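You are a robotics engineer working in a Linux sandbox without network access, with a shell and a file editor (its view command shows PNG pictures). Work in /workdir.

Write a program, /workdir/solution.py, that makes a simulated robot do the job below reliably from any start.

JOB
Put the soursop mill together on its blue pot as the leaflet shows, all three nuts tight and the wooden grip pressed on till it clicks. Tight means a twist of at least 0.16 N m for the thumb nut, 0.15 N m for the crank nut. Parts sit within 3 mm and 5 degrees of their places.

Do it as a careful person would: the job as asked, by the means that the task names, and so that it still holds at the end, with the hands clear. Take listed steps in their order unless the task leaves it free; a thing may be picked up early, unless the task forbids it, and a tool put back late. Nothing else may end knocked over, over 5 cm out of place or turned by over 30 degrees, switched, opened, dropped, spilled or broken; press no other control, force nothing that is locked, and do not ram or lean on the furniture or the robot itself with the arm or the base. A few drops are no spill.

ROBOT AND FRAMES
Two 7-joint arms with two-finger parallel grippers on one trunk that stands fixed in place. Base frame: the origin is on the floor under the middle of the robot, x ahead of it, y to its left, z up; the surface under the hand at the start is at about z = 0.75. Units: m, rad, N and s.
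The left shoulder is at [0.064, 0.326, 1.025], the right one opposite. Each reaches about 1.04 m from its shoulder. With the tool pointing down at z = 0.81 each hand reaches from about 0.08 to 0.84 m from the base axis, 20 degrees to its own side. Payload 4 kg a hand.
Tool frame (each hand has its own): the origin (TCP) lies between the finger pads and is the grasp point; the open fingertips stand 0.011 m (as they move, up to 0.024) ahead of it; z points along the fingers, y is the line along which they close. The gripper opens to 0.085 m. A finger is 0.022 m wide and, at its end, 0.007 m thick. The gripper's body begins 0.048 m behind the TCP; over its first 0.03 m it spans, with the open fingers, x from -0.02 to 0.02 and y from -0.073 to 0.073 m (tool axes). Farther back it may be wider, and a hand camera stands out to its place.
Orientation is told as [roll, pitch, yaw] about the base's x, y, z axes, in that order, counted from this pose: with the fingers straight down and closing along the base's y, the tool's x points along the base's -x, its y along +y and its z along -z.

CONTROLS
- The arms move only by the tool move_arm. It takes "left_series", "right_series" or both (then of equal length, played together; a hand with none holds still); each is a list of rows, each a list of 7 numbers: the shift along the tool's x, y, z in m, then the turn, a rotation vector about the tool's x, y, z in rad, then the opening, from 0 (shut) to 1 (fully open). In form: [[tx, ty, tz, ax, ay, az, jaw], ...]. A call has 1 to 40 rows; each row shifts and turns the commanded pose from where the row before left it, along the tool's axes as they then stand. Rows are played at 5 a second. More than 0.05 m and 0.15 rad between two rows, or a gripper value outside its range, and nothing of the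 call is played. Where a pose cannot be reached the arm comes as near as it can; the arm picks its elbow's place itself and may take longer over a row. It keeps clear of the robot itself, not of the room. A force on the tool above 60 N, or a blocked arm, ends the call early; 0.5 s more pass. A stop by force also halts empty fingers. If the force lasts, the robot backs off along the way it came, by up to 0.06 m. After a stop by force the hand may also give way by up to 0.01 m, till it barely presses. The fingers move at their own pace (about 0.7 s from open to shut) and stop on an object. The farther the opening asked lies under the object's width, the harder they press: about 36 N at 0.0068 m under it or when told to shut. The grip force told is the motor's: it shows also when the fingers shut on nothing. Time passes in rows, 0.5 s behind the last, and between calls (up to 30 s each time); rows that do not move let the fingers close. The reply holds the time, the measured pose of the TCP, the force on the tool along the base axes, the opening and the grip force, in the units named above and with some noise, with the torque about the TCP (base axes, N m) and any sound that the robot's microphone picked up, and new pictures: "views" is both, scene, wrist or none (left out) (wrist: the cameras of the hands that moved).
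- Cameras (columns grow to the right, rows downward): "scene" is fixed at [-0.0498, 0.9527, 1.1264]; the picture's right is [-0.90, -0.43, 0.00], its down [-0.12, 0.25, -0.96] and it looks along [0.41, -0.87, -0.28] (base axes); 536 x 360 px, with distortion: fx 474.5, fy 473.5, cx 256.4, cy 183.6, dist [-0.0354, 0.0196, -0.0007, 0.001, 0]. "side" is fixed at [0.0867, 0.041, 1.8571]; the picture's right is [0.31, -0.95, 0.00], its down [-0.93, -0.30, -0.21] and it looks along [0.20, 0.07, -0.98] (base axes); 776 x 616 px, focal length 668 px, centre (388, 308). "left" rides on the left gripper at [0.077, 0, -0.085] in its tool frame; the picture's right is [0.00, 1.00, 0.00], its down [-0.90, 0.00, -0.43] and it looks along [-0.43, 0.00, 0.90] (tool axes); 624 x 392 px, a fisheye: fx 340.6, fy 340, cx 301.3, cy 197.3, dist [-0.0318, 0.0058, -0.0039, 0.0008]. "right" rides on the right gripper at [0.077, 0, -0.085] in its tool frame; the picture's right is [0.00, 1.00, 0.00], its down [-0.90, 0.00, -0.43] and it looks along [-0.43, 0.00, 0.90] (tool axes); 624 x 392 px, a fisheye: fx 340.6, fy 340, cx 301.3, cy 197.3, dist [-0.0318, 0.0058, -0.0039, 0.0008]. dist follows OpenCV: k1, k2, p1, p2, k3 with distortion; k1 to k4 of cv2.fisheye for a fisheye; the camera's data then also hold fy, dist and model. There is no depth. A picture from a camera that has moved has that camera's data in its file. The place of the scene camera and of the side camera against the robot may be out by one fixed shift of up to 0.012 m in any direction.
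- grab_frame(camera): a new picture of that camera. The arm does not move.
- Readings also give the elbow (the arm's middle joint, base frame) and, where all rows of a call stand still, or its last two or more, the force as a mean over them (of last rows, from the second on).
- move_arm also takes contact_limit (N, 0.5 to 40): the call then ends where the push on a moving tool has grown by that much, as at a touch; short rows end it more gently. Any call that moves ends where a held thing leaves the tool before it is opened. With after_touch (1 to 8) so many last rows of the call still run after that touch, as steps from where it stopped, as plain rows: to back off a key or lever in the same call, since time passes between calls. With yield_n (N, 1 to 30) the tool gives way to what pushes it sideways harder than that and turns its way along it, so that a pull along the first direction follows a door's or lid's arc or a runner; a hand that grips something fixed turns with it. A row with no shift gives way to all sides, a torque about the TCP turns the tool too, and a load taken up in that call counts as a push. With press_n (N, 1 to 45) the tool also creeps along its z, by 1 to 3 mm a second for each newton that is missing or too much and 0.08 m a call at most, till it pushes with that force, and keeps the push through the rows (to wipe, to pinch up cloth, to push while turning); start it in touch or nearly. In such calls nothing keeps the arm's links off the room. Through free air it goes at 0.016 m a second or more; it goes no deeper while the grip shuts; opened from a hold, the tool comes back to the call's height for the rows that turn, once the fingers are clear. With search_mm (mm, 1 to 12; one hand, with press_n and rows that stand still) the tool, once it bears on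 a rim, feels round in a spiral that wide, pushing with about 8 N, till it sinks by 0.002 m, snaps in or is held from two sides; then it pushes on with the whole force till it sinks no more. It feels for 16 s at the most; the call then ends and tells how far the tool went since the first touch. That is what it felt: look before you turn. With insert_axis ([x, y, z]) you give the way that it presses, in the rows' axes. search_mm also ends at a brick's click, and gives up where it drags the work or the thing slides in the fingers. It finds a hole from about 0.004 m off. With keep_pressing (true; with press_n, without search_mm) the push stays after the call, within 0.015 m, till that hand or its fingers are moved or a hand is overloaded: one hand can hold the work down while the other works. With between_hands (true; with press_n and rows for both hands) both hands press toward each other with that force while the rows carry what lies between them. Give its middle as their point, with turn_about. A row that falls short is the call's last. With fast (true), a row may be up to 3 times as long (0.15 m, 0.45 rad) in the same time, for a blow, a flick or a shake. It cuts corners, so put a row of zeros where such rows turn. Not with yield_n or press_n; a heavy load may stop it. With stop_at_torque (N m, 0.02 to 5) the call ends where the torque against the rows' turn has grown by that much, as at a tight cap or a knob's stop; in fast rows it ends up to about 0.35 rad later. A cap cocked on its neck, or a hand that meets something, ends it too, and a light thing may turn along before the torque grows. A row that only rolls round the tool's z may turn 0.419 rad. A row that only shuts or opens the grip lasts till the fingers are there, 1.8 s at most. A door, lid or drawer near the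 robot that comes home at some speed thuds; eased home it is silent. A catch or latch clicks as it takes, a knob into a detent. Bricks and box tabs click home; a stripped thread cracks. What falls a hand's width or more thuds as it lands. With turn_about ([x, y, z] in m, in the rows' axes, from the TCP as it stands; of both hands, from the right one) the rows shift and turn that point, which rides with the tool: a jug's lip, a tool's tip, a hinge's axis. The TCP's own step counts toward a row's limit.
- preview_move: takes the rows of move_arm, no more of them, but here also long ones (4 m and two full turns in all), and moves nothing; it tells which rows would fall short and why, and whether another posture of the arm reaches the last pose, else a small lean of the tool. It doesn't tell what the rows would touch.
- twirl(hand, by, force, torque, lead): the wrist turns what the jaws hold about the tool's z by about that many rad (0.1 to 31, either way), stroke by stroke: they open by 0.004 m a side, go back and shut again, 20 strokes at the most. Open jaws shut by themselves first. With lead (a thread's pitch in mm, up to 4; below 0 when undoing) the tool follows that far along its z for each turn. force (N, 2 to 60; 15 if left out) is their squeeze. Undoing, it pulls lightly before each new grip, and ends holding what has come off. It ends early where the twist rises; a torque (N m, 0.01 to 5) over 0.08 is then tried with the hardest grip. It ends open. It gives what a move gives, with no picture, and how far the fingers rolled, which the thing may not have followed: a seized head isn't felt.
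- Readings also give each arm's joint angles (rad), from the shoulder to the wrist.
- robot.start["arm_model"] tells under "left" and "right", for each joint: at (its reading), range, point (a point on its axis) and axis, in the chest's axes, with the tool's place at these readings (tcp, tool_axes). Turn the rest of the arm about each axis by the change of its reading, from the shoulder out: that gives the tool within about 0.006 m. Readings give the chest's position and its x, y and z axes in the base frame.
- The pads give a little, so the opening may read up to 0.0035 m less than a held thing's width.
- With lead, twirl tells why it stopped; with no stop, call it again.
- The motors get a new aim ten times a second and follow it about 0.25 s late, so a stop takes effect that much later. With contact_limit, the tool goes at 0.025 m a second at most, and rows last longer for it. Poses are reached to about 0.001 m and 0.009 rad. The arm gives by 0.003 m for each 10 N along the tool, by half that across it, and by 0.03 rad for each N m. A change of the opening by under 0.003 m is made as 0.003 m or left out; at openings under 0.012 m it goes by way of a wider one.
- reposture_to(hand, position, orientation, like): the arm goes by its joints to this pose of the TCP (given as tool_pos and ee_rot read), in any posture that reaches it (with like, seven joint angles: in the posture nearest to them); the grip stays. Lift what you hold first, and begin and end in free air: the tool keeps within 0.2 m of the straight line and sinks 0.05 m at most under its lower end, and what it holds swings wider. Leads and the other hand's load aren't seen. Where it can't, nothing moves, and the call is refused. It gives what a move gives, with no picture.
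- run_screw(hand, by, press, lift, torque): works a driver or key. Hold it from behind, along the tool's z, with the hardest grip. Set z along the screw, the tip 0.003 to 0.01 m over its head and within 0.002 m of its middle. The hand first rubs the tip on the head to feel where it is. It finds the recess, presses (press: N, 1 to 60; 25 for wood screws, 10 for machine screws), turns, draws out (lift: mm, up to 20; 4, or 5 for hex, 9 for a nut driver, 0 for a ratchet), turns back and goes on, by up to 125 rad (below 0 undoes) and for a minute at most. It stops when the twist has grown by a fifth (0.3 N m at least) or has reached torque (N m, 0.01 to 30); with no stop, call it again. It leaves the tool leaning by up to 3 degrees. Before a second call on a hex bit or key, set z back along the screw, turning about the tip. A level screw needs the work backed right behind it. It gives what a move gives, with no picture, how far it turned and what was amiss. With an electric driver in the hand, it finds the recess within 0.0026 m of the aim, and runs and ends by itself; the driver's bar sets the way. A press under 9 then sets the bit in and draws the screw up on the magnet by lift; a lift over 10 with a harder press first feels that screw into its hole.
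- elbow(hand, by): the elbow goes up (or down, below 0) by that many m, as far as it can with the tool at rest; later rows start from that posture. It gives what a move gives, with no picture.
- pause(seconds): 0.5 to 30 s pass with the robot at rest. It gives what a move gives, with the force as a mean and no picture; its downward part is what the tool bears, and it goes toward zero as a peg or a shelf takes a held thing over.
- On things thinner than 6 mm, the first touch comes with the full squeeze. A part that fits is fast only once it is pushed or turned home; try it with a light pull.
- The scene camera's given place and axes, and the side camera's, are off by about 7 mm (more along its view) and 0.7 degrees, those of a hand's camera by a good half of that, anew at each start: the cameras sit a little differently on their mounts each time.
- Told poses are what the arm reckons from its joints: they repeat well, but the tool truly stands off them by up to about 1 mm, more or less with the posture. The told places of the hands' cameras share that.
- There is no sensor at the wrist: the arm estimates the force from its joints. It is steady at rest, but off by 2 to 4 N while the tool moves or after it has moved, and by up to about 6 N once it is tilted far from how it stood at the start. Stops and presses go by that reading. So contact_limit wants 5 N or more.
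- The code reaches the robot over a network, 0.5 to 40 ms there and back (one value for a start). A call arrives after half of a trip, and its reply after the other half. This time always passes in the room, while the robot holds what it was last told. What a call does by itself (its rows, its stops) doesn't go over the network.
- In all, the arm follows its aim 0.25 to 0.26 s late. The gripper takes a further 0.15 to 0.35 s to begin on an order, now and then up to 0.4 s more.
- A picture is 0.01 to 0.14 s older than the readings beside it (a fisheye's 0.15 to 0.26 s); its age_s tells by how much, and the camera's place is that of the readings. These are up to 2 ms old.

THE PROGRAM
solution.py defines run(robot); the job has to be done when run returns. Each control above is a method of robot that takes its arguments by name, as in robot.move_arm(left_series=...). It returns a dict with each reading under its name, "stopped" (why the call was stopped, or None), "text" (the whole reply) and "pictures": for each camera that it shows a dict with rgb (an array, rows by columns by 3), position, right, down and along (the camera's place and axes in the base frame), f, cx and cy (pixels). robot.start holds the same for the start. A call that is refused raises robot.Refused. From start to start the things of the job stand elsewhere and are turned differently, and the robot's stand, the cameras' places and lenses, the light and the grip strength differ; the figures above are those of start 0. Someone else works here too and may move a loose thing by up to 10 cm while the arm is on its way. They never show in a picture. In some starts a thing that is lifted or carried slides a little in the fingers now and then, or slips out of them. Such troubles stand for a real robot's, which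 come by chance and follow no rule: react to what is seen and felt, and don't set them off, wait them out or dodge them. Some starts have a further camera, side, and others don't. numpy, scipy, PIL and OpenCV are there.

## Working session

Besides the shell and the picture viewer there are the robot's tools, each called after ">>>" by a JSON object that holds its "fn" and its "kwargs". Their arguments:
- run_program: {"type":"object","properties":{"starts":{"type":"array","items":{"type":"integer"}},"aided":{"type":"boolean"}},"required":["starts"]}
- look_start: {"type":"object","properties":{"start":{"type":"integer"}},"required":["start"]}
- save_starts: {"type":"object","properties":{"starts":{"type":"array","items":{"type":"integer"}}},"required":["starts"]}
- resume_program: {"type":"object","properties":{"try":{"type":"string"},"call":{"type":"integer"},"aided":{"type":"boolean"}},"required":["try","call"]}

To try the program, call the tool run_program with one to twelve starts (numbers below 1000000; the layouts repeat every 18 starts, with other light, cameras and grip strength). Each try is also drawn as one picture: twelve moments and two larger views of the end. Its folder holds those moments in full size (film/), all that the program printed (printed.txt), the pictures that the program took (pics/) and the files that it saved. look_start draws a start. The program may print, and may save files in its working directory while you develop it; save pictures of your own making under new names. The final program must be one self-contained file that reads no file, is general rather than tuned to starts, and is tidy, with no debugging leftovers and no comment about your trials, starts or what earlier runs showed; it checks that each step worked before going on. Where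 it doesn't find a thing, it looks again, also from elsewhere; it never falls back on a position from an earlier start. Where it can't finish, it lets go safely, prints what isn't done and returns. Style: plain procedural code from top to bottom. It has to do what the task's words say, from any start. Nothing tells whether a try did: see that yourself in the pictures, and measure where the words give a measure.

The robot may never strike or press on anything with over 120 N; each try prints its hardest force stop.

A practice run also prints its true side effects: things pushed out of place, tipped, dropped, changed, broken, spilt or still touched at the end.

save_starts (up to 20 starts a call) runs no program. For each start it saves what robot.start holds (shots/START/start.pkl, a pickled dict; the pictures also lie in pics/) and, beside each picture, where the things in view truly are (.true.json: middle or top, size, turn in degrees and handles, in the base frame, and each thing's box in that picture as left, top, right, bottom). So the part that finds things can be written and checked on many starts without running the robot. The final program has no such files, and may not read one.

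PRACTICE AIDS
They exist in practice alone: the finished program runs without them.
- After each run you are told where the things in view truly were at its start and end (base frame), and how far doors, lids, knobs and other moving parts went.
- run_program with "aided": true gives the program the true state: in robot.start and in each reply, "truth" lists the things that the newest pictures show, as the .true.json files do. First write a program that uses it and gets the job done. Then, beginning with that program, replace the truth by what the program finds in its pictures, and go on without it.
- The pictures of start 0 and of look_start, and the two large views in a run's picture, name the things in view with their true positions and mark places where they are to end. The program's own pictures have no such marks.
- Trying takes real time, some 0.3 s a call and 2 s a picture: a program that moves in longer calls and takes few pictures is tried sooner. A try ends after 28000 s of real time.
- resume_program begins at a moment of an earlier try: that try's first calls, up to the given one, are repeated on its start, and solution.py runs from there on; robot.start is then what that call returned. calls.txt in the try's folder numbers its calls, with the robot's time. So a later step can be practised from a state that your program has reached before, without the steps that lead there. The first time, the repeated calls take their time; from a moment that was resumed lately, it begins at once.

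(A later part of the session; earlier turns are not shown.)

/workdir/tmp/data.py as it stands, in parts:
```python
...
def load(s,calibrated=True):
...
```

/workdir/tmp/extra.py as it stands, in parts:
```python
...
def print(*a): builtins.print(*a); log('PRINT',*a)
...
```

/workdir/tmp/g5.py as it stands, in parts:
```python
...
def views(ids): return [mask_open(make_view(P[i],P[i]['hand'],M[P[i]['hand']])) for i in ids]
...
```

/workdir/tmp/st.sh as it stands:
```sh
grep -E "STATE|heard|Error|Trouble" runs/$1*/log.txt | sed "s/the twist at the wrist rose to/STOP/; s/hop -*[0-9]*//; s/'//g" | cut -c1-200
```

```bash
cd /workdir && for s in 45 46 49 57; do echo == $s; grep -E "STATE" runs/020_start$s/log.txt | sed "s/the twist at the wrist rose to/STOP/; s/hop -*[0-9]*//; s/'//g; s/STATE //" | cut -c1-170; done; ls runs/020_start49 | head -40
```

```text
== 45
[578 962s] start  rotor -113/t2 crank 67/t7/z902 off 0 nut-rotor 77 z917
[582 970s] {by: 1.5, torque: 0.1} rolled 86 total 1.5   rotor -118/t1 crank 62/t6/z903 off 0 nut-rotor 357 z917
[586 986s] {by: 1.5, torque: 0.1} rolled 86 total 3.0   rotor -118/t1 crank 62/t6/z902 off 0 nut-rotor 273 z917
[590 1014s] {by: 3, torque: 0.1} rolled 172 total 6.0   rotor -118/t1 crank 63/t5/z903 off 1 nut-rotor 104 z916
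[594 1077s] {by: 12, torque: 0.1} rolled 688 total 18.0   rotor -124/t0 crank 62/t1/z904 off 6 nut-rotor 151 z914
[598 1140s] {by: 12, torque: 0.1} rolled 688 total 30.0   rotor -124/t2 crank 61/t3/z904 off 5 nut-rotor 190 z912
[602 1150s] {by: 2, torque: 0.1} rolled 115 total 32.0   rotor -124/t1 crank 61/t2/z904 off 5 nut-rotor 77 z912
[606 1174s] {by: 2, torque: 0.1} rolled 115 total 34.0   rotor -125/t0 crank 61/t2/z904 off 6 nut-rotor 325 z912
[610 1188s] {by: 0.8, torque: 0.06} rolled 46 total 34.8   rotor -124/t1 crank 61/t2/z904 off 5 nut-rotor 279 z912
[614 1204s] {by: 0.8, torque: 0.06} rolled 46 total 35.6   rotor -124/t1 crank 61/t2/z904 off 5 nut-rotor 238 z911
[618 1219s] {by: 0.8, torque: 0.06} rolled 46 total 36.4   rotor -124/t0 crank 61/t1/z904 off 5 nut-rotor 193 z911
[622 1234s] {by: 0.8, torque: 0.06} rolled 46 total 37.2   rotor -126/t0 crank 61/t0/z905 off 7 nut-rotor 150 z911
[626 1249s] {by: 0.8, torque: 0.06} rolled 46 total 38.0   rotor -126/t0 crank 61/t0/z905 off 7 nut-rotor 105 z911
[630 1265s] {by: 0.8, torque: 0.06} rolled 46 total 38.9   rotor -126/t0 crank 61/t0/z905 off 7 nut-rotor 61 z911
[634 1281s] {by: 0.8, torque: 0.06} rolled 46 total 39.7   rotor -127/t0 crank 61/t0/z905 off 8 nut-rotor 17 z911
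[638 1297s] {by: 0.8, torque: 0.06} rolled 46 total 40.5   rotor -126/t0 crank 62/t0/z904 off 8 nut-rotor 335 z911
[642 1318s] {by: 0.8, torque: 0.06} rolled 2 total 40.5 STOP  rotor -124/t2 crank 63/t2/z904 off 7 nut-rotor 317 z911
[646 1327s] {by: 0.6, torque: 0.1, force: 40} rolled 34 total 41.1   rotor -127/t1 crank 62/t1/z904 off 9 nut-rotor 287 z911
[650 1342s] {by: 0.6, torque: 0.15, force: 40} rolled 34 total 41.7   rotor -128/t1 crank 62/t1/z904 off 10 nut-rotor 254 z911
[654 1360s] {by: 0.6, torque: 0.2, force: 40} rolled 34 total 42.3   rotor -129/t1 crank 62/t1/z904 off 11 nut-rotor 225 z911
[658 1368s] {by: 0.6, torque: 0.28, force: 40} rolled 34 total 42.9   rotor -129/t1 crank 62/t1/z904 off 11 nut-rotor 194 z911
[662 1385s] {by: 0.6, torque: 0.28, force: 40} rolled 34 total 43.5   rotor -132/t0 crank 62/t0/z904 off 14 nut-rotor 166 z911
[667 1390s] freed  rotor -132/t0 crank 62/t0/z904 off 14 nut-rotor 166 z911
== 46
[685 1137s] start  rotor 75/t0 crank 74/t2/z904 off -1 nut-rotor 271 z917
[689 1146s] {by: 1.5, torque: 0.1} rolled 86 total 1.5   rotor 70/t0 crank 74/t2/z904 off 4 nut-rotor 190 z917
[693 1162s] {by: 1.5, torque: 0.1} rolled 86 total 3.0   rotor 70/t0 crank 74/t2/z904 off 4 nut-rotor 105 z916
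[697 1189s] {by: 3, torque: 0.1} rolled 172 total 6.0   rotor 70/t1 crank 74/t2/z904 off 4 nut-rotor 293 z916
[701 1249s] {by: 12, torque: 0.1} rolled 688 total 18.0   rotor 70/t0 crank 74/t2/z904 off 4 nut-rotor 326 z914
[705 1310s] {by: 12, torque: 0.1} rolled 688 total 30.0   rotor 70/t0 crank 75/t2/z904 off 5 nut-rotor 0 z912
[709 1328s] {by: 2, torque: 0.1} rolled 115 total 32.0   rotor 70/t0 crank 75/t2/z904 off 5 nut-rotor 245 z912
[713 1352s] {by: 2, torque: 0.1} rolled 115 total 34.0   rotor 70/t0 crank 75/t2/z904 off 5 nut-rotor 130 z912
[717 1361s] {by: 0.8, torque: 0.06} rolled 46 total 34.8   rotor 70/t0 crank 75/t2/z904 off 5 nut-rotor 85 z911
[721 1377s] {by: 0.8, torque: 0.06} rolled 46 total 35.6   rotor 69/t1 crank 75/t2/z904 off 6 nut-rotor 40 z911
[725 1402s] {by: 0.8, torque: 0.06} rolled 46 total 36.4   rotor 68/t2 crank 75/t2/z904 off 7 nut-rotor 346 z911
[729 1425s] {by: 0.8, torque: 0.06} rolled 25 total 36.9 STOP  rotor 70/t2 crank 75/t2/z904 off 5 nut-rotor 306 z911
[733 1448s] {by: 0.6, torque: 0.1, force: 40} rolled 16 total 37.2 STOP  rotor 70/t2 crank 75/t2/z904 off 5 nut-rotor 279 z911
[737 1470s] {by: 0.6, torque: 0.15, force: 40} rolled 2 total 37.2 STOP  rotor 70/t2 crank 75/t2/z904 off 5 nut-rotor 270 z911
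[741 1485s] {by: 0.6, torque: 0.2, force: 40} rolled 1 total 37.2 STOP  rotor 70/t2 crank 75/t2/z904 off 5 nut-rotor 259 z911
[745 1499s] {by: 0.6, torque: 0.28, force: 40} rolled 2 total 37.2 STOP  rotor 70/t2 crank 75/t2/z904 off 5 nut-rotor 252 z911
[749 1514s] {by: 0.6, torque: 0.28, force: 40} rolled 11 total 37.4 STOP  rotor 68/t2 crank 75/t2/z904 off 7 nut-rotor 238 z911
[754 1519s] freed  rotor 68/t2 crank 75/t2/z904 off 7 nut-rotor 238 z911
== 49
[482 803s] start  rotor 81/t0 crank 81/t5/z903 off 0 nut-rotor 104 z917
[486 812s] {by: 1.5, torque: 0.1} rolled 86 total 1.5   rotor 80/t0 crank 80/t5/z903 off 0 nut-rotor 19 z917
[490 828s] {by: 1.5, torque: 0.1} rolled 86 total 3.0   rotor 80/t0 crank 80/t5/z903 off 0 nut-rotor 293 z916
[494 856s] {by: 3, torque: 0.1} rolled 172 total 6.0   rotor 80/t0 crank 80/t5/z903 off 0 nut-rotor 122 z916
[498 918s] {by: 12, torque: 0.1} rolled 688 total 18.0   rotor 80/t0 crank 80/t5/z903 off 0 nut-rotor 156 z914
[502 979s] {by: 12, torque: 0.1} rolled 688 total 30.0   rotor 79/t0 crank 80/t5/z903 off 1 nut-rotor 191 z912
[506 990s] {by: 2, torque: 0.1} rolled 115 total 32.0   rotor 79/t1 crank 80/t5/z903 off 1 nut-rotor 78 z912
[510 1016s] {by: 2, torque: 0.1} rolled 115 total 34.0   rotor 78/t3 crank 80/t5/z903 off 2 nut-rotor 324 z912
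[514 1032s] {by: 0.8, torque: 0.06} rolled 19 total 34.4 STOP  rotor 79/t3 crank 80/t5/z903 off 1 nut-rotor 299 z912
[518 1049s] {by: 0.6, torque: 0.1, force: 40} rolled 34 total 35.0   rotor 79/t3 crank 80/t5/z903 off 1 nut-rotor 265 z912
[522 1065s] {by: 0.6, torque: 0.15, force: 40} rolled 34 total 35.6   rotor 79/t3 crank 80/t5/z903 off 1 nut-rotor 230 z912
[526 1073s] {by: 0.6, torque: 0.2, force: 40} rolled 34 total 36.1   rotor 80/t3 crank 80/t4/z903 off 0 nut-rotor 195 z911
[530 1089s] {by: 0.6, torque: 0.28, force: 40} rolled 34 total 36.7   rotor 80/t4 crank 80/t4/z903 off 0 nut-rotor 160 z911
[534 1104s] {by: 0.6, torque: 0.28, force: 40} rolled 34 total 37.3   rotor 80/t4 crank 80/t4/z903 off 0 nut-rotor 125 z911
[539 1110s] freed  rotor 80/t3 crank 80/t3/z904 off 0 nut-rotor 125 z911
== 57
[531 878s] start  rotor 81/t1 crank 81/t6/z902 off 0 nut-rotor 179 z917
[535 887s] {by: 1.5, torque: 0.1} rolled 86 total 1.5   rotor 77/t1 crank 77/t6/z903 off 0 nut-rotor 97 z917
[539 903s] {by: 1.5, torque: 0.1} rolled 86 total 3.0   rotor 77/t1 crank 77/t6/z903 off 0 nut-rotor 13 z917
[543 932s] {by: 3, torque: 0.1} rolled 172 total 6.0   rotor 76/t1 crank 76/t7/z902 off 0 nut-rotor 205 z916
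[547 992s] {by: 12, torque: 0.1} rolled 688 total 18.0   rotor 73/t0 crank 76/t3/z904 off 3 nut-rotor 248 z914
[551 1053s] {by: 12, torque: 0.1} rolled 688 total 30.0   rotor 70/t1 crank 77/t1/z904 off 7 nut-rotor 286 z912
[555 1064s] {by: 2, torque: 0.1} rolled 115 total 32.0   rotor 69/t1 crank 76/t1/z905 off 7 nut-rotor 173 z912
[559 1087s] {by: 2, torque: 0.1} rolled 115 total 34.0   rotor 70/t1 crank 77/t1/z905 off 7 nut-rotor 60 z912
[563 1095s] {by: 0.8, torque: 0.06} rolled 46 total 34.8   rotor 70/t0 crank 76/t1/z905 off 6 nut-rotor 15 z912
[567 1110s] {by: 0.8, torque: 0.06} rolled 46 total 35.6   rotor 71/t0 crank 76/t2/z904 off 5 nut-rotor 331 z911
[571 1126s] {by: 0.8, torque: 0.06} rolled 46 total 36.4   rotor 70/t0 crank 76/t1/z905 off 6 nut-rotor 287 z911
[575 1140s] {by: 0.8, torque: 0.06} rolled 46 total 37.2   rotor 70/t0 crank 76/t1/z905 off 6 nut-rotor 242 z911
[579 1156s] {by: 0.8, torque: 0.06} rolled 46 total 38.0   rotor 69/t0 crank 76/t0/z905 off 7 nut-rotor 198 z911
[583 1177s] {by: 0.8, torque: 0.06} rolled 10 total 38.2 STOP  rotor 72/t2 crank 79/t2/z904 off 7 nut-rotor 170 z911
[587 1192s] {by: 0.6, torque: 0.1, force: 40} rolled 34 total 38.8   rotor 68/t2 crank 76/t2/z904 off 8 nut-rotor 135 z911
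[591 1208s] {by: 0.6, torque: 0.15, force: 40} rolled 34 total 39.4   rotor 68/t2 crank 76/t2/z904 off 8 nut-rotor 101 z911
[595 1224s] {by: 0.6, torque: 0.2, force: 40} rolled 34 total 40.0   rotor 67/t2 crank 76/t2/z904 off 9 nut-rotor 68 z911
[599 1231s] {by: 0.6, torque: 0.28, force: 40} rolled 34 total 40.6   rotor 67/t2 crank 76/t2/z904 off 9 nut-rotor 35 z911
[603 1247s] {by: 0.6, torque: 0.28, force: 40} rolled 34 total 41.2   rotor 66/t2 crank 76/t2/z904 off 10 nut-rotor 2 z911
[608 1252s] freed  rotor 66/t2 crank 76/t2/z904 off 10 nut-rotor 2 z911
calls.txt
cp_109_hopper.pkl
cp_119_sieve.pkl
cp_162_sieve.pkl
cp_172_rotor.pkl
cp_217_rotor.pkl
cp_227_spring.pkl
cp_268_spring.pkl
cp_278_bush.pkl
cp_320_bush.pkl
cp_330_bar.pkl
cp_375_bar.pkl
cp_385_crank.pkl
cp_427_crank.pkl
cp_437_crank_nut.pkl
cp_66_hopper.pkl
cp_end.pkl
cp_near.pkl
cp_tight.pkl
film
film.png
fits.pkl
log.txt
pics
printed.txt
solution.py
trace.txt
views.pkl
```

```bash
cd /workdir && cat tmp/ty.py tmp/tn.py; for r in 021 025 026; do echo == $r; sh tmp/st.sh $r | sed 's/STATE //; s/ FL.*//' | cut -c1-170; done
```

```text
# yaw history of mill parts: ty.py RUN from [to]
import sys,glob,pickle,numpy as np
def stream(f):
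    with open(f,'rb') as h:
        while True:
            try: yield pickle.load(h)
            except EOFError: return
run=glob.glob('/workdir/runs/'+sys.argv[1]+'*')[0]; last=None
for r in stream(run+'/views.pkl'):
    if r['id'][1]<int(sys.argv[2]) or (len(sys.argv)>3 and r['id'][1]>int(sys.argv[3])): continue
    s=' '.join(f"{t['name'].split()[-1]}:{t['yaw']:.0f}/t{t['tilt']}/{np.round(np.array(t['centre'])*1000,1).tolist()}" for t in r['truth'] or [] if t['centre'][2]>0.83 and t['name'].split()[-1] in('hopper','rotor','arm','grip') or t['name']=='crank nut' and t['centre'][2]>0.83)
    if s!=last: print(r['id'][1],s); last=s
import sys,glob,pickle,re,numpy as np
def stream(f):
    with open(f,'rb') as h:
        while True:
            try: yield pickle.load(h)
            except EOFError: return
for run in sorted(glob.glob('/workdir/runs/'+sys.argv[1]+'*')):
    L=[(int(re.match(r'\[(\d+)',l).group(1)),l) for l in open(run+'/log.txt') if '] twirl' in l]
    groups=[]
    for c,l in L:
        if groups and c-groups[-1][-1][0]<6: groups[-1].append((c,l))
        else: groups.append([(c,l)])
    if not groups: continue
    V=[(r['id'][1],r['truth']) for r in stream(run+'/views.pkl')]
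    for g in groups:
        hand='left' if "'left'" in g[0][1] else 'right'
        before=[v for v in V if v[0]<g[0][0]][-1]; after=[v for v in V if v[0]>g[-1][0]][:3]
        if not after: continue
        def get(tr,name,near=None):
            c=[t for t in tr or [] if t['name']==name and t['centre'][2]>0.83]
            if near is not None: c=[t for t in c if np.hypot(*(np.array(t['centre'])-near)[:2])<0.02]
            return max(c,key=lambda t:t['centre'][2]) if c else None
        nm='thumb nut' if get(before[1],'crank nut') is None else 'crank nut'; par='mill hopper' if nm=='thumb nut' else 'red paddle rotor'
        n0,p0=get(before[1],nm),get(before[1],par)
        if not n0 or not p0: continue
        for a in after:
            n1,p1=get(a[1],nm,n0['centre']),get(a[1],par)
            if n1 and p1:
                d=((n0['yaw']-p0['yaw'])-(n1['yaw']-p1['yaw'])+180)%360-180
                rolled=[float(re.search(r'rolled: ([-\d.]+)',l).group(1)) for c,l in g]
                print(run.split('/')[-1],nm,f'turned 2160{d:+.0f}',f'rolled 2160{np.degrees(sum(rolled[:3]))-2160:+.0f} then',np.degrees(rolled[3:]).round(),'hop',p1['yaw']-p0['yaw']); break
== 021
[511 1016s] start [405, 133] rotor 78/t3 crank 80/t5/z903 off 2 nut-rotor 324 [406, 136, 912]
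[515 1052s] {by: 15, torque: 0.1} rolled 207 STOP [405, 133] rotor 78/t4 crank 80/t4/z904 off 2 nut-rotor 113 [406, 137, 911]
[519 1067s] {by: 1.0, torque: 0.2, force: 40} rolled 11 STOP [405, 133] rotor 77/t4 crank 79/t4/z904 off 2 nut-rotor 105 [406, 137, 911]
[523 1081s] {by: 1.0, torque: 0.2, force: 40} rolled 2 STOP [405, 132] rotor 77/t4 crank 79/t4/z904 off 2 nut-rotor 104 [406, 137, 911]
[527 1096s] {by: 1.0, torque: 0.28, force: 40} rolled 1 STOP [405, 132] rotor 77/t4 crank 79/t4/z904 off 2 nut-rotor 104 [405, 137, 911]
[531 1110s] {by: 1.0, torque: 0.28, force: 40} rolled 1 STOP [405, 132] rotor 77/t4 crank 79/t4/z904 off 2 nut-rotor 104 [405, 137, 911]
[536 1115s] freed [405, 132] rotor 77/t3 crank 79/t3/z904 off 2 nut-rotor 104 [405, 137, 911]
== 025
[514 1059s] {by: 15, torque: 0.1} rolled 195 STOP [405, 133] rotor 79/t4 crank 80/t4/z904 off 1 nut-rotor 110 [406, 137, 911]
[518 1073s] {by: 1.0, torque: 0.28, force: 40} rolled 11 STOP [405, 133] rotor 78/t4 crank 79/t4/z904 off 1 nut-rotor 105 [405, 137, 911]
[523 1078s] back 4 T-0.23 [405, 133] rotor 79/t4 crank 79/t4/z904 off 0 nut-rotor 108 [405, 137, 911]
[526 1079s] back 8 T-0.26 [405, 133] rotor 79/t4 crank 79/t4/z904 off 0 nut-rotor 112 [405, 137, 911]
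[529 1081s] back 12 T-0.18 [405, 133] rotor 79/t4 crank 79/t4/z904 off 0 nut-rotor 116 [405, 137, 911]
[536 1090s] regripped [405, 133] rotor 79/t3 crank 79/t3/z904 off 0 nut-rotor 116 [405, 137, 911]
[540 1104s] {by: 1.0, torque: 0.15, force: 40} rolled 2 STOP [405, 133] rotor 78/t3 crank 79/t3/z904 off 1 nut-rotor 106 [405, 137, 911]
[544 1118s] {by: 1.0, torque: 0.28, force: 40} rolled 2 STOP [405, 133] rotor 78/t3 crank 79/t3/z904 off 1 nut-rotor 105 [405, 137, 911]
[549 1122s] back 12 T-0.09 [405, 133] rotor 78/t3 crank 79/t3/z904 off 1 nut-rotor 116 [405, 137, 911]
[552 1125s] back 24 T-0.14 [405, 133] rotor 78/t3 crank 79/t3/z904 off 1 nut-rotor 128 [405, 136, 911]
[555 1127s] back 36 T-0.05 [405, 133] rotor 78/t3 crank 79/t3/z904 off 1 nut-rotor 140 [405, 136, 911]
[562 1135s] regripped [405, 133] rotor 78/t3 crank 79/t3/z904 off 1 nut-rotor 140 [405, 137, 911]
[566 1151s] {by: 1.0, torque: 0.15, force: 40} rolled 20 STOP [405, 133] rotor 78/t3 crank 79/t3/z904 off 1 nut-rotor 108 [405, 137, 911]
[570 1165s] {by: 1.0, torque: 0.28, force: 40} rolled 2 STOP [405, 133] rotor 78/t3 crank 79/t3/z904 off 1 nut-rotor 104 [405, 137, 911]
[575 1170s] back 20 T-0.01 [405, 133] rotor 78/t3 crank 79/t3/z904 off 1 nut-rotor 123 [405, 137, 911]
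[578 1173s] back 40 T-0.16 [405, 133] rotor 79/t3 crank 79/t3/z904 off 0 nut-rotor 142 [405, 136, 911]
[581 1175s] back 60 T-0.06 [405, 133] rotor 81/t2 crank 79/t3/z904 off -2 nut-rotor 160 [405, 136, 911]
[590 1185s] regripped [405, 133] rotor 80/t2 crank 79/t3/z904 off -1 nut-rotor 161 [405, 136, 911]
[594 1200s] {by: 0.5, torque: 0.06} rolled 2 STOP [405, 133] rotor 80/t2 crank 79/t3/z904 off -1 nut-rotor 148 [405, 136, 911]
[598 1213s] {by: 0.5, torque: 0.06} rolled 2 STOP [405, 133] rotor 80/t3 crank 79/t3/z904 off -1 nut-rotor 137 [405, 136, 911]
[602 1230s] {by: 1.0, torque: 0.15, force: 40} rolled 26 STOP [405, 133] rotor 80/t3 crank 79/t3/z904 off -1 nut-rotor 106 [405, 136, 911]
[606 1246s] {by: 1.0, torque: 0.28, force: 40} rolled 29 STOP [405, 133] rotor 79/t3 crank 79/t3/z904 off 0 nut-rotor 104 [405, 136, 911]
[611 1252s] regripped [405, 133] rotor 79/t3 crank 79/t3/z904 off 0 nut-rotor 105 [405, 137, 911]
[615 1266s] {by: 1.0, torque: 0.28, force: 40} rolled 12 STOP [405, 133] rotor 72/t3 crank 79/t3/z904 off 7 nut-rotor 107 [405, 137, 911]
== 026
[562 1090s] shut [502, 85] rotor 86/t1 crank 81/t0/z905 off -5 nut-rotor 59 [504, 86, 912]
[565 1092s] wedge 2.5 [502, 85] rotor 85/t1 crank 81/t3/z904 off -4 nut-rotor 59 [504, 87, 912]
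[568 1094s] wedge 2.5 [502, 85] rotor 84/t2 crank 80/t5/z903 off -4 nut-rotor 59 [504, 87, 912]
[572 1129s] {by: 15, torque: 0.1} rolled 198 STOP [502, 84] rotor 75/t4 crank 80/t4/z903 off 5 nut-rotor 204 [504, 88, 911]
[576 1146s] {by: 0.6, torque: 0.22, force: 40} rolled 23 STOP [502, 84] rotor 75/t4 crank 80/t4/z904 off 5 nut-rotor 173 [504, 88, 911]
[580 1161s] {by: 0.6, torque: 0.28, force: 40} rolled 18 STOP [502, 84] rotor 75/t4 crank 81/t3/z904 off 6 nut-rotor 166 [504, 88, 911]
[585 1167s] regripped [502, 84] rotor 75/t3 crank 80/t3/z904 off 5 nut-rotor 165 [503, 88, 911]
[589 1183s] {by: 0.6, torque: 0.28, force: 40} rolled 34  [502, 84] rotor 75/t3 crank 80/t3/z904 off 5 nut-rotor 131 [503, 88, 911]
[593 1199s] {by: 0.6, torque: 0.35, force: 40} rolled 34  [502, 84] rotor 73/t3 crank 80/t3/z903 off 7 nut-rotor 99 [503, 88, 911]
[598 1204s] back 25 T0.03 [502, 84] rotor 74/t3 crank 80/t3/z904 off 6 nut-rotor 123 [503, 88, 911]
[601 1207s] back 50 T-0.01 [502, 84] rotor 75/t3 crank 80/t3/z904 off 5 nut-rotor 147 [503, 88, 911]
[604 1209s] back 75 T0.05 [502, 84] rotor 76/t3 crank 80/t3/z904 off 4 nut-rotor 171 [503, 88, 911]
[611 1218s] regripped [502, 84] rotor 76/t3 crank 80/t3/z904 off 4 nut-rotor 171 [503, 88, 911]
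[614 1220s] wedge 2 [502, 84] rotor 76/t3 crank 80/t5/z903 off 4 nut-rotor 171 [503, 88, 911]
[618 1252s] {by: 15, torque: 0.1} rolled 131 STOP [502, 84] rotor 73/t4 crank 80/t4/z903 off 7 nut-rotor 32 [503, 88, 911]
[622 1267s] {by: 0.6, torque: 0.28, force: 40} rolled 10 STOP [502, 84] rotor 71/t4 crank 80/t4/z903 off 9 nut-rotor 23 [503, 88, 911]
[627 1272s] freed [502, 84] rotor 71/t3 crank 80/t3/z903 off 9 nut-rotor 23 [503, 88, 911]
```

```bash
cd /workdir && python3 - <<'E'
import pickle,glob
def stream(f):
    with open(f,'rb') as h:
        while True:
            try: yield pickle.load(h)
            except EOFError: return
for run in ('025_start49','026_start57'):
    last=list(stream(f'runs/{run}/views.pkl'))[-1]
    for t in last['truth']:
        if t['centre'][2]>0.8 and ('crank' in t['name'] or 'rotor' in t['name'] or 'bush' in t['name'] or 'bar' in t['name'] or 'sieve' in t['name']): print(t)
E
cat runs/025_start49/printed.txt | tail -20; python3 tmp/tn.py 018; grep -h "twirl" runs/018_start36/log.txt | cut -c1-330
```

```text
{'name': 'sieve disc', 'centre': [0.404, 0.132, 0.814], 'size': [0.102, 0.102, 0.02], 'yaw': -82.0, 'tilt': 0, 'foot_top_z': [0.804, 0.824]}
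{'name': 'red paddle rotor', 'centre': [0.404, 0.134, 0.861], 'size': [0.093, 0.089, 0.103], 'yaw': 72.0, 'tilt': 3, 'foot_top_z': [0.807, 0.916]}
{'name': 'brass bush', 'centre': [0.404, 0.135, 0.861], 'size': [0.023, 0.022, 0.009], 'yaw': 177.0, 'tilt': 3, 'foot_top_z': [0.856, 0.866]}
{'name': 'bridge bar', 'centre': [0.405, 0.134, 0.869], 'size': [0.206, 0.024, 0.006], 'yaw': 76.0, 'tilt': 0, 'foot_top_z': [0.866, 0.872]}
{'name': 'crank arm', 'centre': [0.41, 0.164, 0.904], 'size': [0.078, 0.021, 0.03], 'yaw': 79.0, 'tilt': 3, 'foot_top_z': [0.886, 0.921]}
{'name': 'crank nut', 'centre': [0.405, 0.137, 0.911], 'size': [0.03, 0.029, 0.018], 'yaw': 179.0, 'tilt': 3, 'foot_top_z': [0.901, 0.921]}
{'name': 'sieve disc', 'centre': [0.502, 0.083, 0.814], 'size': [0.102, 0.102, 0.02], 'yaw': -154.0, 'tilt': 0, 'foot_top_z': [0.804, 0.824]}
{'name': 'red paddle rotor', 'centre': [0.502, 0.085, 0.861], 'size': [0.093, 0.089, 0.103], 'yaw': 71.0, 'tilt': 3, 'foot_top_z': [0.807, 0.916]}
{'name': 'brass bush', 'centre': [0.503, 0.086, 0.861], 'size': [0.023, 0.022, 0.009], 'yaw': -70.0, 'tilt': 3, 'foot_top_z': [0.855, 0.866]}
{'name': 'bridge bar', 'centre': [0.503, 0.085, 0.869], 'size': [0.206, 0.024, 0.006], 'yaw': 74.0, 'tilt': 0, 'foot_top_z': [0.866, 0.872]}
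{'name': 'crank arm', 'centre': [0.508, 0.115, 0.903], 'size': [0.078, 0.021, 0.03], 'yaw': 80.0, 'tilt': 3, 'foot_top_z': [0.886, 0.921]}
{'name': 'crank nut', 'centre': [0.503, 0.088, 0.911], 'size': [0.03, 0.029, 0.018], 'yaw': 94.0, 'tilt': 3, 'foot_top_z': [0.901, 0.921]}
018_start36 thumb nut turned 2160+11 rolled 2160-25 then [23.  8.] hop 0.0
018_start36 thumb nut turned 2160+13 rolled 2160-21 then [23.  1.] hop -2.0
018_start36 crank nut turned 2160+24 rolled 2160+6 then [23. 23.  1.] hop -11.0
018_start38 thumb nut turned 2160+12 rolled 2160-19 then [23.  8.] hop -3.0
018_start38 thumb nut turned 2160+13 rolled 2160+1 then [23.  8.] hop -2.0
018_start38 crank nut turned 2160+23 rolled 2160-16 then [13.] hop -7.0
018_start39 thumb nut turned 2160+10 rolled 2160-0 then [23.  9.] hop -2.0
018_start39 thumb nut turned 2160+15 rolled 2160-21 then [23. 13.] hop -7.0
018_start39 crank nut turned 2160-177 rolled 2160+82 then [23. 23. 23. 23. 23. 23. 23. 23. 23.] hop 251.0
018_start39 crank nut turned 2160+69 rolled 2160-1876 then [23. 13.] hop -231.0
018_start40 thumb nut turned 2160+14 rolled 2160+1 then [8.] hop -2.0
018_start40 thumb nut turned 2160+18 rolled 2160+5 then [1.] hop -4.0
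018_start40 crank nut turned 2160-100 rolled 2160+85 then [23. 23. 23. 23. 23. 23. 23. 23. 23.] hop -15.0
018_start41 thumb nut turned 2160+15 rolled 2160-9 then [8.] hop -4.0
018_start41 thumb nut turned 2160+15 rolled 2160-4 then [1.] hop -3.0
018_start41 crank nut turned 2160+17 rolled 2160-12 then [13.] hop -6.0
[699 1152s] twirl {'hand': 'left', 'by': 15, 'lead': 1.0, 'torque': 0.1} |  | fingers rolled: 14.992 / strokes: 6
[702 1217s] twirl {'hand': 'left', 'by': 15, 'lead': 1.0, 'torque': 0.1} |  | fingers rolled: 13.963 / strokes: 5
[705 1279s] twirl {'hand': 'left', 'by': 15, 'lead': 1.0, 'torque': 0.1} | the twist at the wrist rose to the torque asked for | fingers rolled: 8.308 / strokes: 5 / stopped: the twist at the wrist rose to the torque asked for
[708 1333s] twirl {'hand': 'left', 'by': 0.4, 'lead': 1.0, 'torque': 0.28} |  | fingers rolled: 0.401 / strokes: 1
[711 1341s] twirl {'hand': 'left', 'by': 0.4, 'lead': 1.0, 'torque': 0.28} | the twist at the wrist rose to the torque asked for | fingers rolled: 0.14 / strokes: 2 / stopped: the twist at the wrist rose to the torque asked for
[771 1435s] twirl {'hand': 'left', 'by': 15, 'lead': 1.0, 'torque': 0.1} |  | fingers rolled: 14.992 / strokes: 6
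[774 1499s] twirl {'hand': 'left', 'by': 15, 'lead': 1.0, 'torque': 0.1} |  | fingers rolled: 14.486 / strokes: 6
[777 1563s] twirl {'hand': 'left', 'by': 15, 'lead': 1.0, 'torque': 0.1} | the twist at the wrist rose to the torque asked for | fingers rolled: 7.854 / strokes: 5 / stopped: the twist at the wrist rose to the torque asked for
[780 1616s] twirl {'hand': 'left', 'by': 0.4, 'lead': 1.0, 'torque': 0.28} |  | fingers rolled: 0.401 / strokes: 1
[783 1624s] twirl {'hand': 'left', 'by': 0.4, 'lead': 1.0, 'torque': 0.28} | the twist at the wrist rose to the torque asked for | fingers rolled: 0.017 / strokes: 2 / stopped: the twist at the wrist rose to the torque asked for
[929 1908s] twirl {'hand': 'right', 'by': 15, 'lead': 1.0, 'torque': 0.1} |  | fingers rolled: 14.661 / strokes: 6
[932 1974s] twirl {'hand': 'right', 'by': 15, 'lead': 1.0, 'torque': 0.1} |  | fingers rolled: 12.566 / strokes: 5
[935 2036s] twirl {'hand': 'right', 'by': 15, 'lead': 1.0, 'torque': 0.1} | the twist at the wrist rose to the torque asked for | fingers rolled: 10.577 / strokes: 6 / stopped: the twist at the wrist rose to the torque asked for
[938 2112s] twirl {'hand': 'right', 'by': 0.4, 'lead': 1.0, 'torque': 0.28} |  | fingers rolled: 0.401 / strokes: 1
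[941 2121s] twirl {'hand': 'right', 'by': 0.4, 'lead': 1.0, 'torque': 0.28} |  | fingers rolled: 0.401 / strokes: 1
[944 2128s] twirl {'hand': 'right', 'by': 0.4, 'lead': 1.0, 'torque': 0.28} | the twist at the wrist rose to the torque asked for | fingers rolled: 0.017 / strokes: 2 / stopped: the twist at the wrist rose to the torque asked for
```

```bash
cd /workdir && python3 tmp/ty.py 020_start49 440 486 | cut -c1-220; python3 tmp/ty.py 020_start46 640 690 | cut -c1-220;  python3 tmp/ty.py 020_start57 490 536 | cut -c1-220; python3 tmp/ty.py 018_start36 880 1100 | cut -c1-260; python3 tmp/ty.py 018_start38 700 1100 | tail -22| cut -c1-260
```

```text
440 hopper:-104/t0/[407.0, 133.0, 841.0] rotor:80/t1/[406.0, 134.0, 861.0] arm:80/t6/[411.0, 163.0, 902.0]
470 hopper:-104/t0/[407.0, 133.0, 841.0] rotor:80/t1/[406.0, 134.0, 861.0] arm:80/t6/[411.0, 163.0, 902.0] nut:-175/t2/[406.0, 135.0, 941.0]
482 hopper:-104/t0/[407.0, 134.0, 841.0] rotor:81/t0/[406.0, 135.0, 861.0] arm:81/t5/[411.0, 163.0, 903.0] nut:-175/t0/[406.0, 135.0, 917.0]
486 hopper:-104/t0/[407.0, 134.0, 841.0] rotor:80/t0/[406.0, 135.0, 861.0] arm:80/t5/[411.0, 163.0, 903.0] nut:99/t0/[406.0, 135.0, 917.0]
640 hopper:-112/t0/[445.0, 65.0, 841.0] rotor:75/t2/[446.0, 65.0, 861.0] arm:75/t3/[454.0, 94.0, 904.0]
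673 hopper:-112/t0/[445.0, 65.0, 841.0] rotor:75/t2/[446.0, 65.0, 861.0] arm:75/t3/[454.0, 94.0, 904.0] nut:-14/t0/[446.0, 67.0, 941.0]
685 hopper:-112/t0/[445.0, 65.0, 841.0] rotor:75/t0/[446.0, 66.0, 861.0] arm:74/t2/[454.0, 94.0, 904.0] nut:-14/t0/[446.0, 67.0, 917.0]
689 hopper:-112/t0/[445.0, 65.0, 841.0] rotor:70/t0/[446.0, 67.0, 861.0] arm:74/t2/[454.0, 94.0, 904.0] nut:-100/t0/[446.0, 67.0, 917.0]
497 hopper:-106/t0/[503.0, 84.0, 841.0] rotor:81/t2/[503.0, 85.0, 861.0] arm:81/t4/[508.0, 115.0, 903.0]
520 hopper:-106/t0/[503.0, 84.0, 841.0] rotor:81/t2/[503.0, 85.0, 861.0] arm:81/t4/[508.0, 115.0, 903.0] nut:-100/t0/[504.0, 87.0, 941.0]
531 hopper:-106/t0/[503.0, 84.0, 841.0] rotor:81/t1/[503.0, 86.0, 861.0] arm:81/t6/[509.0, 115.0, 902.0] nut:-100/t1/[504.0, 87.0, 917.0]
535 hopper:-106/t0/[503.0, 85.0, 841.0] rotor:77/t1/[503.0, 86.0, 861.0] arm:77/t6/[509.0, 115.0, 903.0] nut:174/t1/[503.0, 87.0, 917.0]
883 hopper:-123/t0/[480.0, 114.0, 841.0] rotor:-122/t1/[480.0, 115.0, 861.0] arm:58/t7/[496.0, 140.0, 902.0]
917 hopper:-123/t0/[480.0, 114.0, 841.0] rotor:-122/t1/[480.0, 115.0, 861.0] arm:58/t7/[496.0, 140.0, 902.0] nut:88/t0/[481.0, 116.0, 940.0]
957 hopper:-123/t0/[477.0, 113.0, 841.0] rotor:-133/t3/[477.0, 114.0, 861.0] arm:53/t3/[495.0, 138.0, 904.0] nut:53/t3/[478.0, 116.0, 911.0]
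999 hopper:-123/t0/[477.0, 113.0, 841.0] rotor:-133/t3/[477.0, 114.0, 861.0] arm:53/t3/[495.0, 138.0, 904.0] nut:53/t3/[478.0, 116.0, 911.0] grip:28/t2/[512.0, 160.0, 961.0]
1014 hopper:-123/t0/[477.0, 113.0, 841.0] rotor:-132/t3/[477.0, 114.0, 861.0] arm:55/t3/[495.0, 139.0, 904.0] nut:54/t3/[479.0, 116.0, 911.0] grip:27/t3/[512.0, 162.0, 920.0]
1028 hopper:-123/t0/[477.0, 113.0, 841.0] rotor:-134/t3/[477.0, 114.0, 861.0] arm:53/t3/[495.0, 139.0, 904.0] nut:53/t3/[478.0, 117.0, 911.0] grip:26/t3/[512.0, 162.0, 920.0]
1042 hopper:-123/t0/[477.0, 113.0, 841.0] rotor:-134/t3/[477.0, 114.0, 861.0] arm:53/t3/[495.0, 138.0, 904.0] nut:53/t3/[479.0, 116.0, 911.0] grip:26/t3/[513.0, 162.0, 920.0]
1056 hopper:-123/t0/[477.0, 113.0, 841.0] rotor:-135/t3/[477.0, 114.0, 861.0] arm:52/t3/[496.0, 138.0, 904.0] nut:51/t3/[479.0, 116.0, 911.0] grip:25/t3/[514.0, 161.0, 920.0]
1070 hopper:-123/t0/[477.0, 113.0, 841.0] rotor:-137/t3/[477.0, 114.0, 861.0] arm:50/t3/[497.0, 137.0, 904.0] nut:50/t3/[479.0, 116.0, 911.0] grip:23/t3/[515.0, 160.0, 920.0]
1084 hopper:-123/t0/[477.0, 113.0, 841.0] rotor:-136/t3/[478.0, 114.0, 861.0] arm:51/t3/[497.0, 137.0, 904.0] nut:50/t3/[479.0, 116.0, 911.0] grip:23/t3/[515.0, 160.0, 920.0]
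726 hopper:53/t0/[587.0, 36.0, 841.0] rotor:46/t2/[587.0, 37.0, 861.0] arm:50/t2/[606.0, 59.0, 904.0] nut:-157/t2/[588.0, 38.0, 911.0]
```

```bash
cd /workdir && for r in 022 023 024; do echo == $r; sh tmp/st.sh $r | sed 's/STATE //; s/\[[0-9]*, [0-9]*\] rotor/rotor/' | cut -c1-190; done; python3 tmp/tn.py 019
```

```text
== 022
[511 1016s] start rotor 78/t3 crank 80/t5/z903 off 2 nut-rotor 324 [406, 136, 912] FL [-2.6 -1.8  1.3]
[515 1051s] {by: 15, torque: 0.1} rolled 200 STOP rotor 78/t4 crank 80/t4/z904 off 2 nut-rotor 114 [406, 137, 911] FL [-2.  -2.3  3.9]
[519 1066s] {by: 1.0, torque: 0.28, force: 40} rolled 11 STOP rotor 77/t4 crank 79/t4/z904 off 2 nut-rotor 105 [406, 137, 911] FL [-2.  -3.1  2.9]
[522 1069s] open rotor 77/t3 crank 79/t3/z904 off 2 nut-rotor 106 [405, 137, 911] FL [-2.2 -4.4 -1.3]
[525 1072s] shut rotor 77/t3 crank 79/t3/z904 off 2 nut-rotor 105 [406, 137, 911] FL [-2.1 -4.4 -1.3]
[529 1087s] {by: 1.0, torque: 0.28, force: 40} rolled 18 STOP rotor 72/t3 crank 79/t3/z904 off 7 nut-rotor 104 [405, 136, 911] FL [-0.8 -3.2 -1.1]
[533 1112s] {by: 1.0, torque: 0.35, force: 40} rolled 38 STOP rotor 72/t3 crank 79/t3/z904 off 7 nut-rotor 105 [406, 136, 911] FL [-0.7 -3.4 -0.7]
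[537 1129s] {by: 1.0, torque: 0.45, force: 40} rolled 57  rotor 73/t3 crank 79/t3/z904 off 6 nut-rotor 105 [405, 136, 911] FL [-0.8 -2.6 -0.4]
[541 1146s] {by: 1.0, torque: 0.55, force: 40} rolled 57  rotor 72/t3 crank 79/t3/z904 off 7 nut-rotor 105 [405, 136, 911] FL [ 0.  -3.5  1.1]
[545 1162s] {by: 1.0, torque: 0.7, force: 40} rolled 57  rotor 71/t3 crank 79/t3/z904 off 8 nut-rotor 105 [405, 136, 911] FL [-2.1 -3.6  0.6]
[549 1179s] {by: 1.0, torque: 0.9, force: 40} rolled 57  rotor 71/t3 crank 78/t3/z904 off 7 nut-rotor 105 [405, 136, 911] FL [-1.6 -3.1  1.4]
[554 1184s] freed rotor 71/t3 crank 78/t3/z904 off 7 nut-rotor 105 [405, 136, 911] FL [-2.3 -4.4  0.8]
== 023
[560 1087s] start rotor 70/t1 crank 77/t1/z905 off 7 nut-rotor 60 [502, 86, 912] FL [-1.6 -0.9  0.5]
[563 1090s] shut rotor 86/t1 crank 81/t0/z905 off -5 nut-rotor 59 [504, 86, 912] FL [-2.2 -0.8  0.3]
[567 1129s] {by: 15, torque: 0.1} rolled 243 STOP rotor 73/t0 crank 81/t0/z905 off 8 nut-rotor 167 [504, 86, 911] FL [-2.4 -1.3  0.3]
[571 1145s] {by: 1.0, torque: 0.28, force: 40} rolled 23 STOP rotor 73/t0 crank 80/t0/z905 off 7 nut-rotor 133 [504, 86, 911] FL [-2.6 -1.4  0.7]
[575 1160s] {by: 1.0, torque: 0.28, force: 40} rolled 1 STOP rotor 73/t0 crank 80/t0/z905 off 7 nut-rotor 122 [504, 86, 911] FL [-1.4 -1.5  1.6]
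[579 1174s] {by: 1.0, torque: 0.35, force: 40} rolled 1 STOP rotor 73/t0 crank 80/t0/z905 off 7 nut-rotor 117 [504, 86, 911] FL [-2.  -1.9  1.1]
[583 1183s] {by: 1.0, torque: 0.45, force: 40} rolled 57  rotor 72/t0 crank 79/t0/z905 off 7 nut-rotor 112 [503, 86, 911] FL [-2.3 -2.2  0.7]
[586 1186s] open rotor 72/t0 crank 79/t0/z905 off 7 nut-rotor 112 [502, 87, 911] FL [-2.1 -2.   0.6]
== 024
[565 1128s] {by: 15, torque: 0.1} rolled 243 STOP rotor 73/t0 crank 81/t0/z905 off 8 nut-rotor 161 [504, 86, 911] FL [-2.1 -2.2  0. ]
[569 1144s] {by: 1.0, torque: 0.3, force: 40} rolled 16 STOP rotor 73/t0 crank 81/t0/z905 off 8 nut-rotor 137 [504, 86, 911] FL [-2.  -2.   0.7]
[573 1158s] {by: 1.0, torque: 0.3, force: 40} rolled 2 STOP rotor 73/t0 crank 81/t0/z905 off 8 nut-rotor 134 [504, 86, 911] FL [-2.  -2.2 -0.1]
[576 1161s] pinched rotor 73/t0 crank 81/t0/z905 off 8 nut-rotor 134 [504, 86, 911] FL [-2.  -2.3 -0.2]
[579 1163s] back 3 T-0.17 rotor 74/t0 crank 81/t0/z905 off 7 nut-rotor 135 [504, 86, 911] FL [-3.4 -2.2  0. ]
[582 1165s] back 6 T0.03 rotor 74/t0 crank 81/t0/z905 off 7 nut-rotor 139 [504, 86, 911] FL [-3.4 -3.   0.2]
[585 1167s] back 9 T0.18 rotor 74/t0 crank 81/t0/z905 off 7 nut-rotor 142 [504, 86, 911] FL [-3.6 -1.6  0.1]
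[588 1169s] opened rotor 74/t0 crank 81/t0/z905 off 7 nut-rotor 142 [504, 86, 911] FL [-3.  -1.6  0.4]
[591 1172s] open rotor 74/t1 crank 81/t1/z905 off 7 nut-rotor 141 [504, 87, 911] FL [-2.6 -1.7  0.8]
[594 1175s] shut rotor 73/t1 crank 81/t1/z905 off 8 nut-rotor 142 [504, 87, 911] FL [-2.5 -1.5  0.9]
[598 1183s] {by: 1.0, torque: 0.15, force: 40} rolled 57  rotor 73/t1 crank 81/t1/z904 off 8 nut-rotor 85 [504, 87, 911] FL [-2.7 -1.5  1.1]
[602 1192s] {by: 1.0, torque: 0.3, force: 40} rolled 57  rotor 72/t1 crank 81/t1/z904 off 9 nut-rotor 29 [504, 87, 911] FL [-2.6 -1.   0.9]
[605 1194s] pinched rotor 72/t1 crank 81/t1/z904 off 9 nut-rotor 29 [504, 87, 911] FL [-2.6 -1.2  1. ]
[608 1196s] back 8 T0.15 rotor 73/t1 crank 81/t1/z904 off 8 nut-rotor 36 [504, 87, 911] FL [-2.6 -0.7  0.7]
[611 1199s] opened rotor 73/t1 crank 81/t1/z904 off 8 nut-rotor 36 [504, 87, 911] FL [-2.5 -1.   0.9]
[614 1206s] open rotor 73/t1 crank 81/t1/z904 off 8 nut-rotor 36 [504, 87, 911] FL [-2.4 -0.9  0.8]
019_start45 thumb nut turned 2160+15 rolled 2160+5 then [36.] hop -4.0
019_start45 thumb nut turned 2160+14 rolled 2160-1 then [29.] hop -2.0
019_start45 crank nut turned 2160-145 rolled 2160+99 then [121.  30.] hop -20.0
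019_start49 thumb nut turned 2160+12 rolled 2160-5 then [29.] hop -1.0
019_start49 thumb nut turned 2160+15 rolled 2160-11 then [20.] hop -1.0
019_start49 crank nut turned 2160-144 rolled 2160+189 then [ 2. 26.] hop -19.0
019_start50 thumb nut turned 2160+12 rolled 2160-21 then [11.] hop -2.0
019_start50 thumb nut turned 2160+13 rolled 2160-10 then [21.] hop -1.0
019_start50 crank nut turned 2160-144 rolled 2160+79 then [113.  45.] hop -16.0
019_start51 thumb nut turned 2160+14 rolled 2160-20 then [57. 21.] hop -7.0
019_start51 thumb nut turned 2160+14 rolled 2160-25 then [57.  1.] hop -5.0
019_start51 crank nut turned 2160-144 rolled 2160+89 then [117.  39.] hop -20.0
019_start52 thumb nut turned 2160+13 rolled 2160-19 then [2.] hop -1.0
019_start52 thumb nut turned 2160+19 rolled 2160-9 then [11.] hop -5.0
019_start52 crank nut turned 2160-142 rolled 2160+105 then [113.  46.] hop -20.0
019_start53 thumb nut turned 2160+17 rolled 2160-19 then [1.] hop -5.0
019_start57 thumb nut turned 2160+13 rolled 2160-10 then [39.] hop -3.0
019_start57 thumb nut turned 2160+15 rolled 2160-5 then [21.] hop -2.0
019_start57 crank nut turned 2160-141 rolled 2160+96 then [110.  45.] hop -18.0
```

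```bash
cd /workdir && for s in 45 49 50 57; do grep -h "twirl" runs/019_start$s/log.txt | grep "'right'" | tail -6 | sed "s/'hand': 'right', //; s/'lead': 1.0, //; s/the twist at the wrist rose to the torque asked for/ASKED/g" | cut -c1-220; echo; done; python3 tmp/ty.py 019_start50 850 1100 | cut -c1-240 | head -20; grep -h twirl runs/020_start45/log.txt | tail -6 | cut -c1-200;  grep -h twirl runs/020_start45/trace.txt | tail -12
```

```text
[716 1556s] twirl {'by': 15, 'torque': 0.1} |  | fingers rolled: 14.992 / strokes: 6
[719 1623s] twirl {'by': 15, 'torque': 0.1} |  | fingers rolled: 12.915 / strokes: 5
[722 1686s] twirl {'by': 15, 'torque': 0.1} |  | fingers rolled: 11.519 / strokes: 6
[725 1756s] twirl {'by': 15, 'torque': 0.1} | ASKED | fingers rolled: 2.112 / strokes: 4 / stopped: ASKED
[728 1787s] twirl {'by': 1.0, 'force': 40, 'torque': 0.28} | ASKED | fingers rolled: 0.524 / strokes: 2 / stopped: ASKED

[654 1463s] twirl {'by': 15, 'torque': 0.1} |  | fingers rolled: 14.835 / strokes: 6
[657 1527s] twirl {'by': 15, 'torque': 0.1} |  | fingers rolled: 14.992 / strokes: 6
[660 1600s] twirl {'by': 15, 'torque': 0.1} |  | fingers rolled: 11.17 / strokes: 6
[663 1664s] twirl {'by': 15, 'torque': 0.1} | ASKED | fingers rolled: 0.035 / strokes: 2 / stopped: ASKED
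[666 1687s] twirl {'by': 1.0, 'force': 40, 'torque': 0.28} | ASKED | fingers rolled: 0.454 / strokes: 2 / stopped: ASKED

[813 1637s] twirl {'by': 15, 'torque': 0.1} |  | fingers rolled: 14.992 / strokes: 6
[816 1702s] twirl {'by': 15, 'torque': 0.1} |  | fingers rolled: 12.566 / strokes: 5
[819 1764s] twirl {'by': 15, 'torque': 0.1} |  | fingers rolled: 11.519 / strokes: 6
[822 1832s] twirl {'by': 15, 'torque': 0.1} | ASKED | fingers rolled: 1.972 / strokes: 4 / stopped: ASKED
[825 1862s] twirl {'by': 1.0, 'force': 40, 'torque': 0.28} | ASKED | fingers rolled: 0.785 / strokes: 2 / stopped: ASKED

[730 1574s] twirl {'by': 15, 'torque': 0.1} |  | fingers rolled: 14.835 / strokes: 6
[733 1636s] twirl {'by': 15, 'torque': 0.1} |  | fingers rolled: 12.566 / strokes: 5
[736 1700s] twirl {'by': 15, 'torque': 0.1} |  | fingers rolled: 11.973 / strokes: 6
[739 1770s] twirl {'by': 15, 'torque': 0.1} | ASKED | fingers rolled: 1.92 / strokes: 4 / stopped: ASKED
[742 1798s] twirl {'by': 1.0, 'force': 40, 'torque': 0.28} | ASKED | fingers rolled: 0.785 / strokes: 2 / stopped: ASKED

850 hopper:145/t0/[495.0, 54.0, 841.0] rotor:61/t1/[495.0, 55.0, 861.0] arm:75/t1/[503.0, 83.0, 904.0] nut:-57/t1/[496.0, 56.0, 911.0]
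888 hopper:145/t0/[495.0, 54.0, 841.0] rotor:61/t1/[495.0, 55.0, 861.0] arm:75/t1/[503.0, 83.0, 904.0] nut:-57/t1/[496.0, 56.0, 911.0] grip:129/t0/[510.0, 110.0, 959.0]
905 hopper:145/t0/[495.0, 54.0, 841.0] rotor:60/t3/[496.0, 55.0, 861.0] arm:75/t3/[504.0, 84.0, 903.0] nut:-57/t3/[496.0, 57.0, 911.0] grip:130/t3/[511.0, 112.0, 920.0]
937 hopper:145/t0/[495.0, 54.0, 841.0] rotor:128/t1/[495.0, 54.0, 861.0] arm:143/t1/[472.0, 72.0, 904.0] nut:11/t1/[494.0, 55.0, 911.0] grip:-163/t1/[449.0, 89.0, 922.0]
[639 1297s] twirl {'hand': 'right', 'lead': 1.0, 'by': 0.8, 'torque': 0.06} | the twist at the wrist rose to the torque asked for | fingers rolled: 0.035 / strokes: 2 / stopped: the twist at the wrist
[643 1318s] twirl {'hand': 'right', 'lead': 1.0, 'by': 0.6, 'torque': 0.1, 'force': 40} |  | fingers rolled: 0.593 / strokes: 1
[647 1327s] twirl {'hand': 'right', 'lead': 1.0, 'by': 0.6, 'torque': 0.15, 'force': 40} |  | fingers rolled: 0.593 / strokes: 1
[651 1342s] twirl {'hand': 'right', 'lead': 1.0, 'by': 0.6, 'torque': 0.2, 'force': 40} |  | fingers rolled: 0.593 / strokes: 2
[655 1360s] twirl {'hand': 'right', 'lead': 1.0, 'by': 0.6, 'torque': 0.28, 'force': 40} |  | fingers rolled: 0.593 / strokes: 1
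[659 1368s] twirl {'hand': 'right', 'lead': 1.0, 'by': 0.6, 'torque': 0.28, 'force': 40} |  | fingers rolled: 0.593 / strokes: 1
615 1217.2 twirl right 0 [376.2  41.1 930.7] [-0.4   0.23 46.01] F[ 0.2 -0.4  1. ] T[ 0.1  -0.03  0.11] w43.7  
619 1232.0 twirl right 0 [376.4  41.1 930.8] [ 0.11  0.   45.21] F[ 1.  -1.6  1.6] T[0.14 0.13 0.09] w44.9  
623 1247.4 twirl right 0 [376.4  40.9 930.4] [-0.23 -0.11 44.29] F[ 0.7 -0.1  0.1] T[0.08 0.09 0.11] w45.2  
627 1263.1 twirl right 0 [376.4  40.2 929.8] [ 0.63  0.11 43.72] F[0.2 0.3 1.2] T[-0.09  0.02  0.  ] w43.7  
631 1278.8 twirl right 0 [375.6  40.3 930.3] [ 0.17  0.11 43.09] F[ 0.5 -1.5  0.6] T[0.28 0.15 0.01] w43.7  
635 1295.6 twirl right 0 [375.6  40.  929.5] [ 0.4  -0.11 42.11] F[ 1.5 -0.8  0.9] T[0.1  0.12 0.1 ] w44.1  
639 1316.6 twirl right 0 [375.8  39.9 930. ] [ 0.   -0.11 72.99] F[ 1.5 -0.6  0.8] T[0.26 0.09 0.04] w44.9  the twist at the wrist rose to the torqu
643 1325.1 twirl right 0 [375.8  40.4 929.9] [ 0.11  0.11 38.79] F[ 0.  -1.3  1.7] T[0.08 0.02 0.05] w44.9  
647 1340.2 twirl right 0 [376.1  39.8 930.6] [ 0.    0.11 49.5 ] F[ 1.3 -0.2  2.7] T[0.08 0.07 0.01] w45.2  
651 1358.5 twirl right 0 [376.2  40.1 930.5] [ 0.29  0.   76.09] F[ 0.5 -0.8  1.9] T[0.19 0.03 0.04] w44.1  
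655 1366.7 twirl right 0 [374.9  40.4 929.5] [-0.23  0.   42.11] F[ 0.5 -1.1  1.5] T[0.23 0.02 0.09] w44.9  
659 1383.3 twirl right 0 [374.8  40.7 930.7] [-0.11 -0.11 52.83] F[ 1.5 -0.3  1.4] T[0.09 0.26 0.13] w44.9  
```

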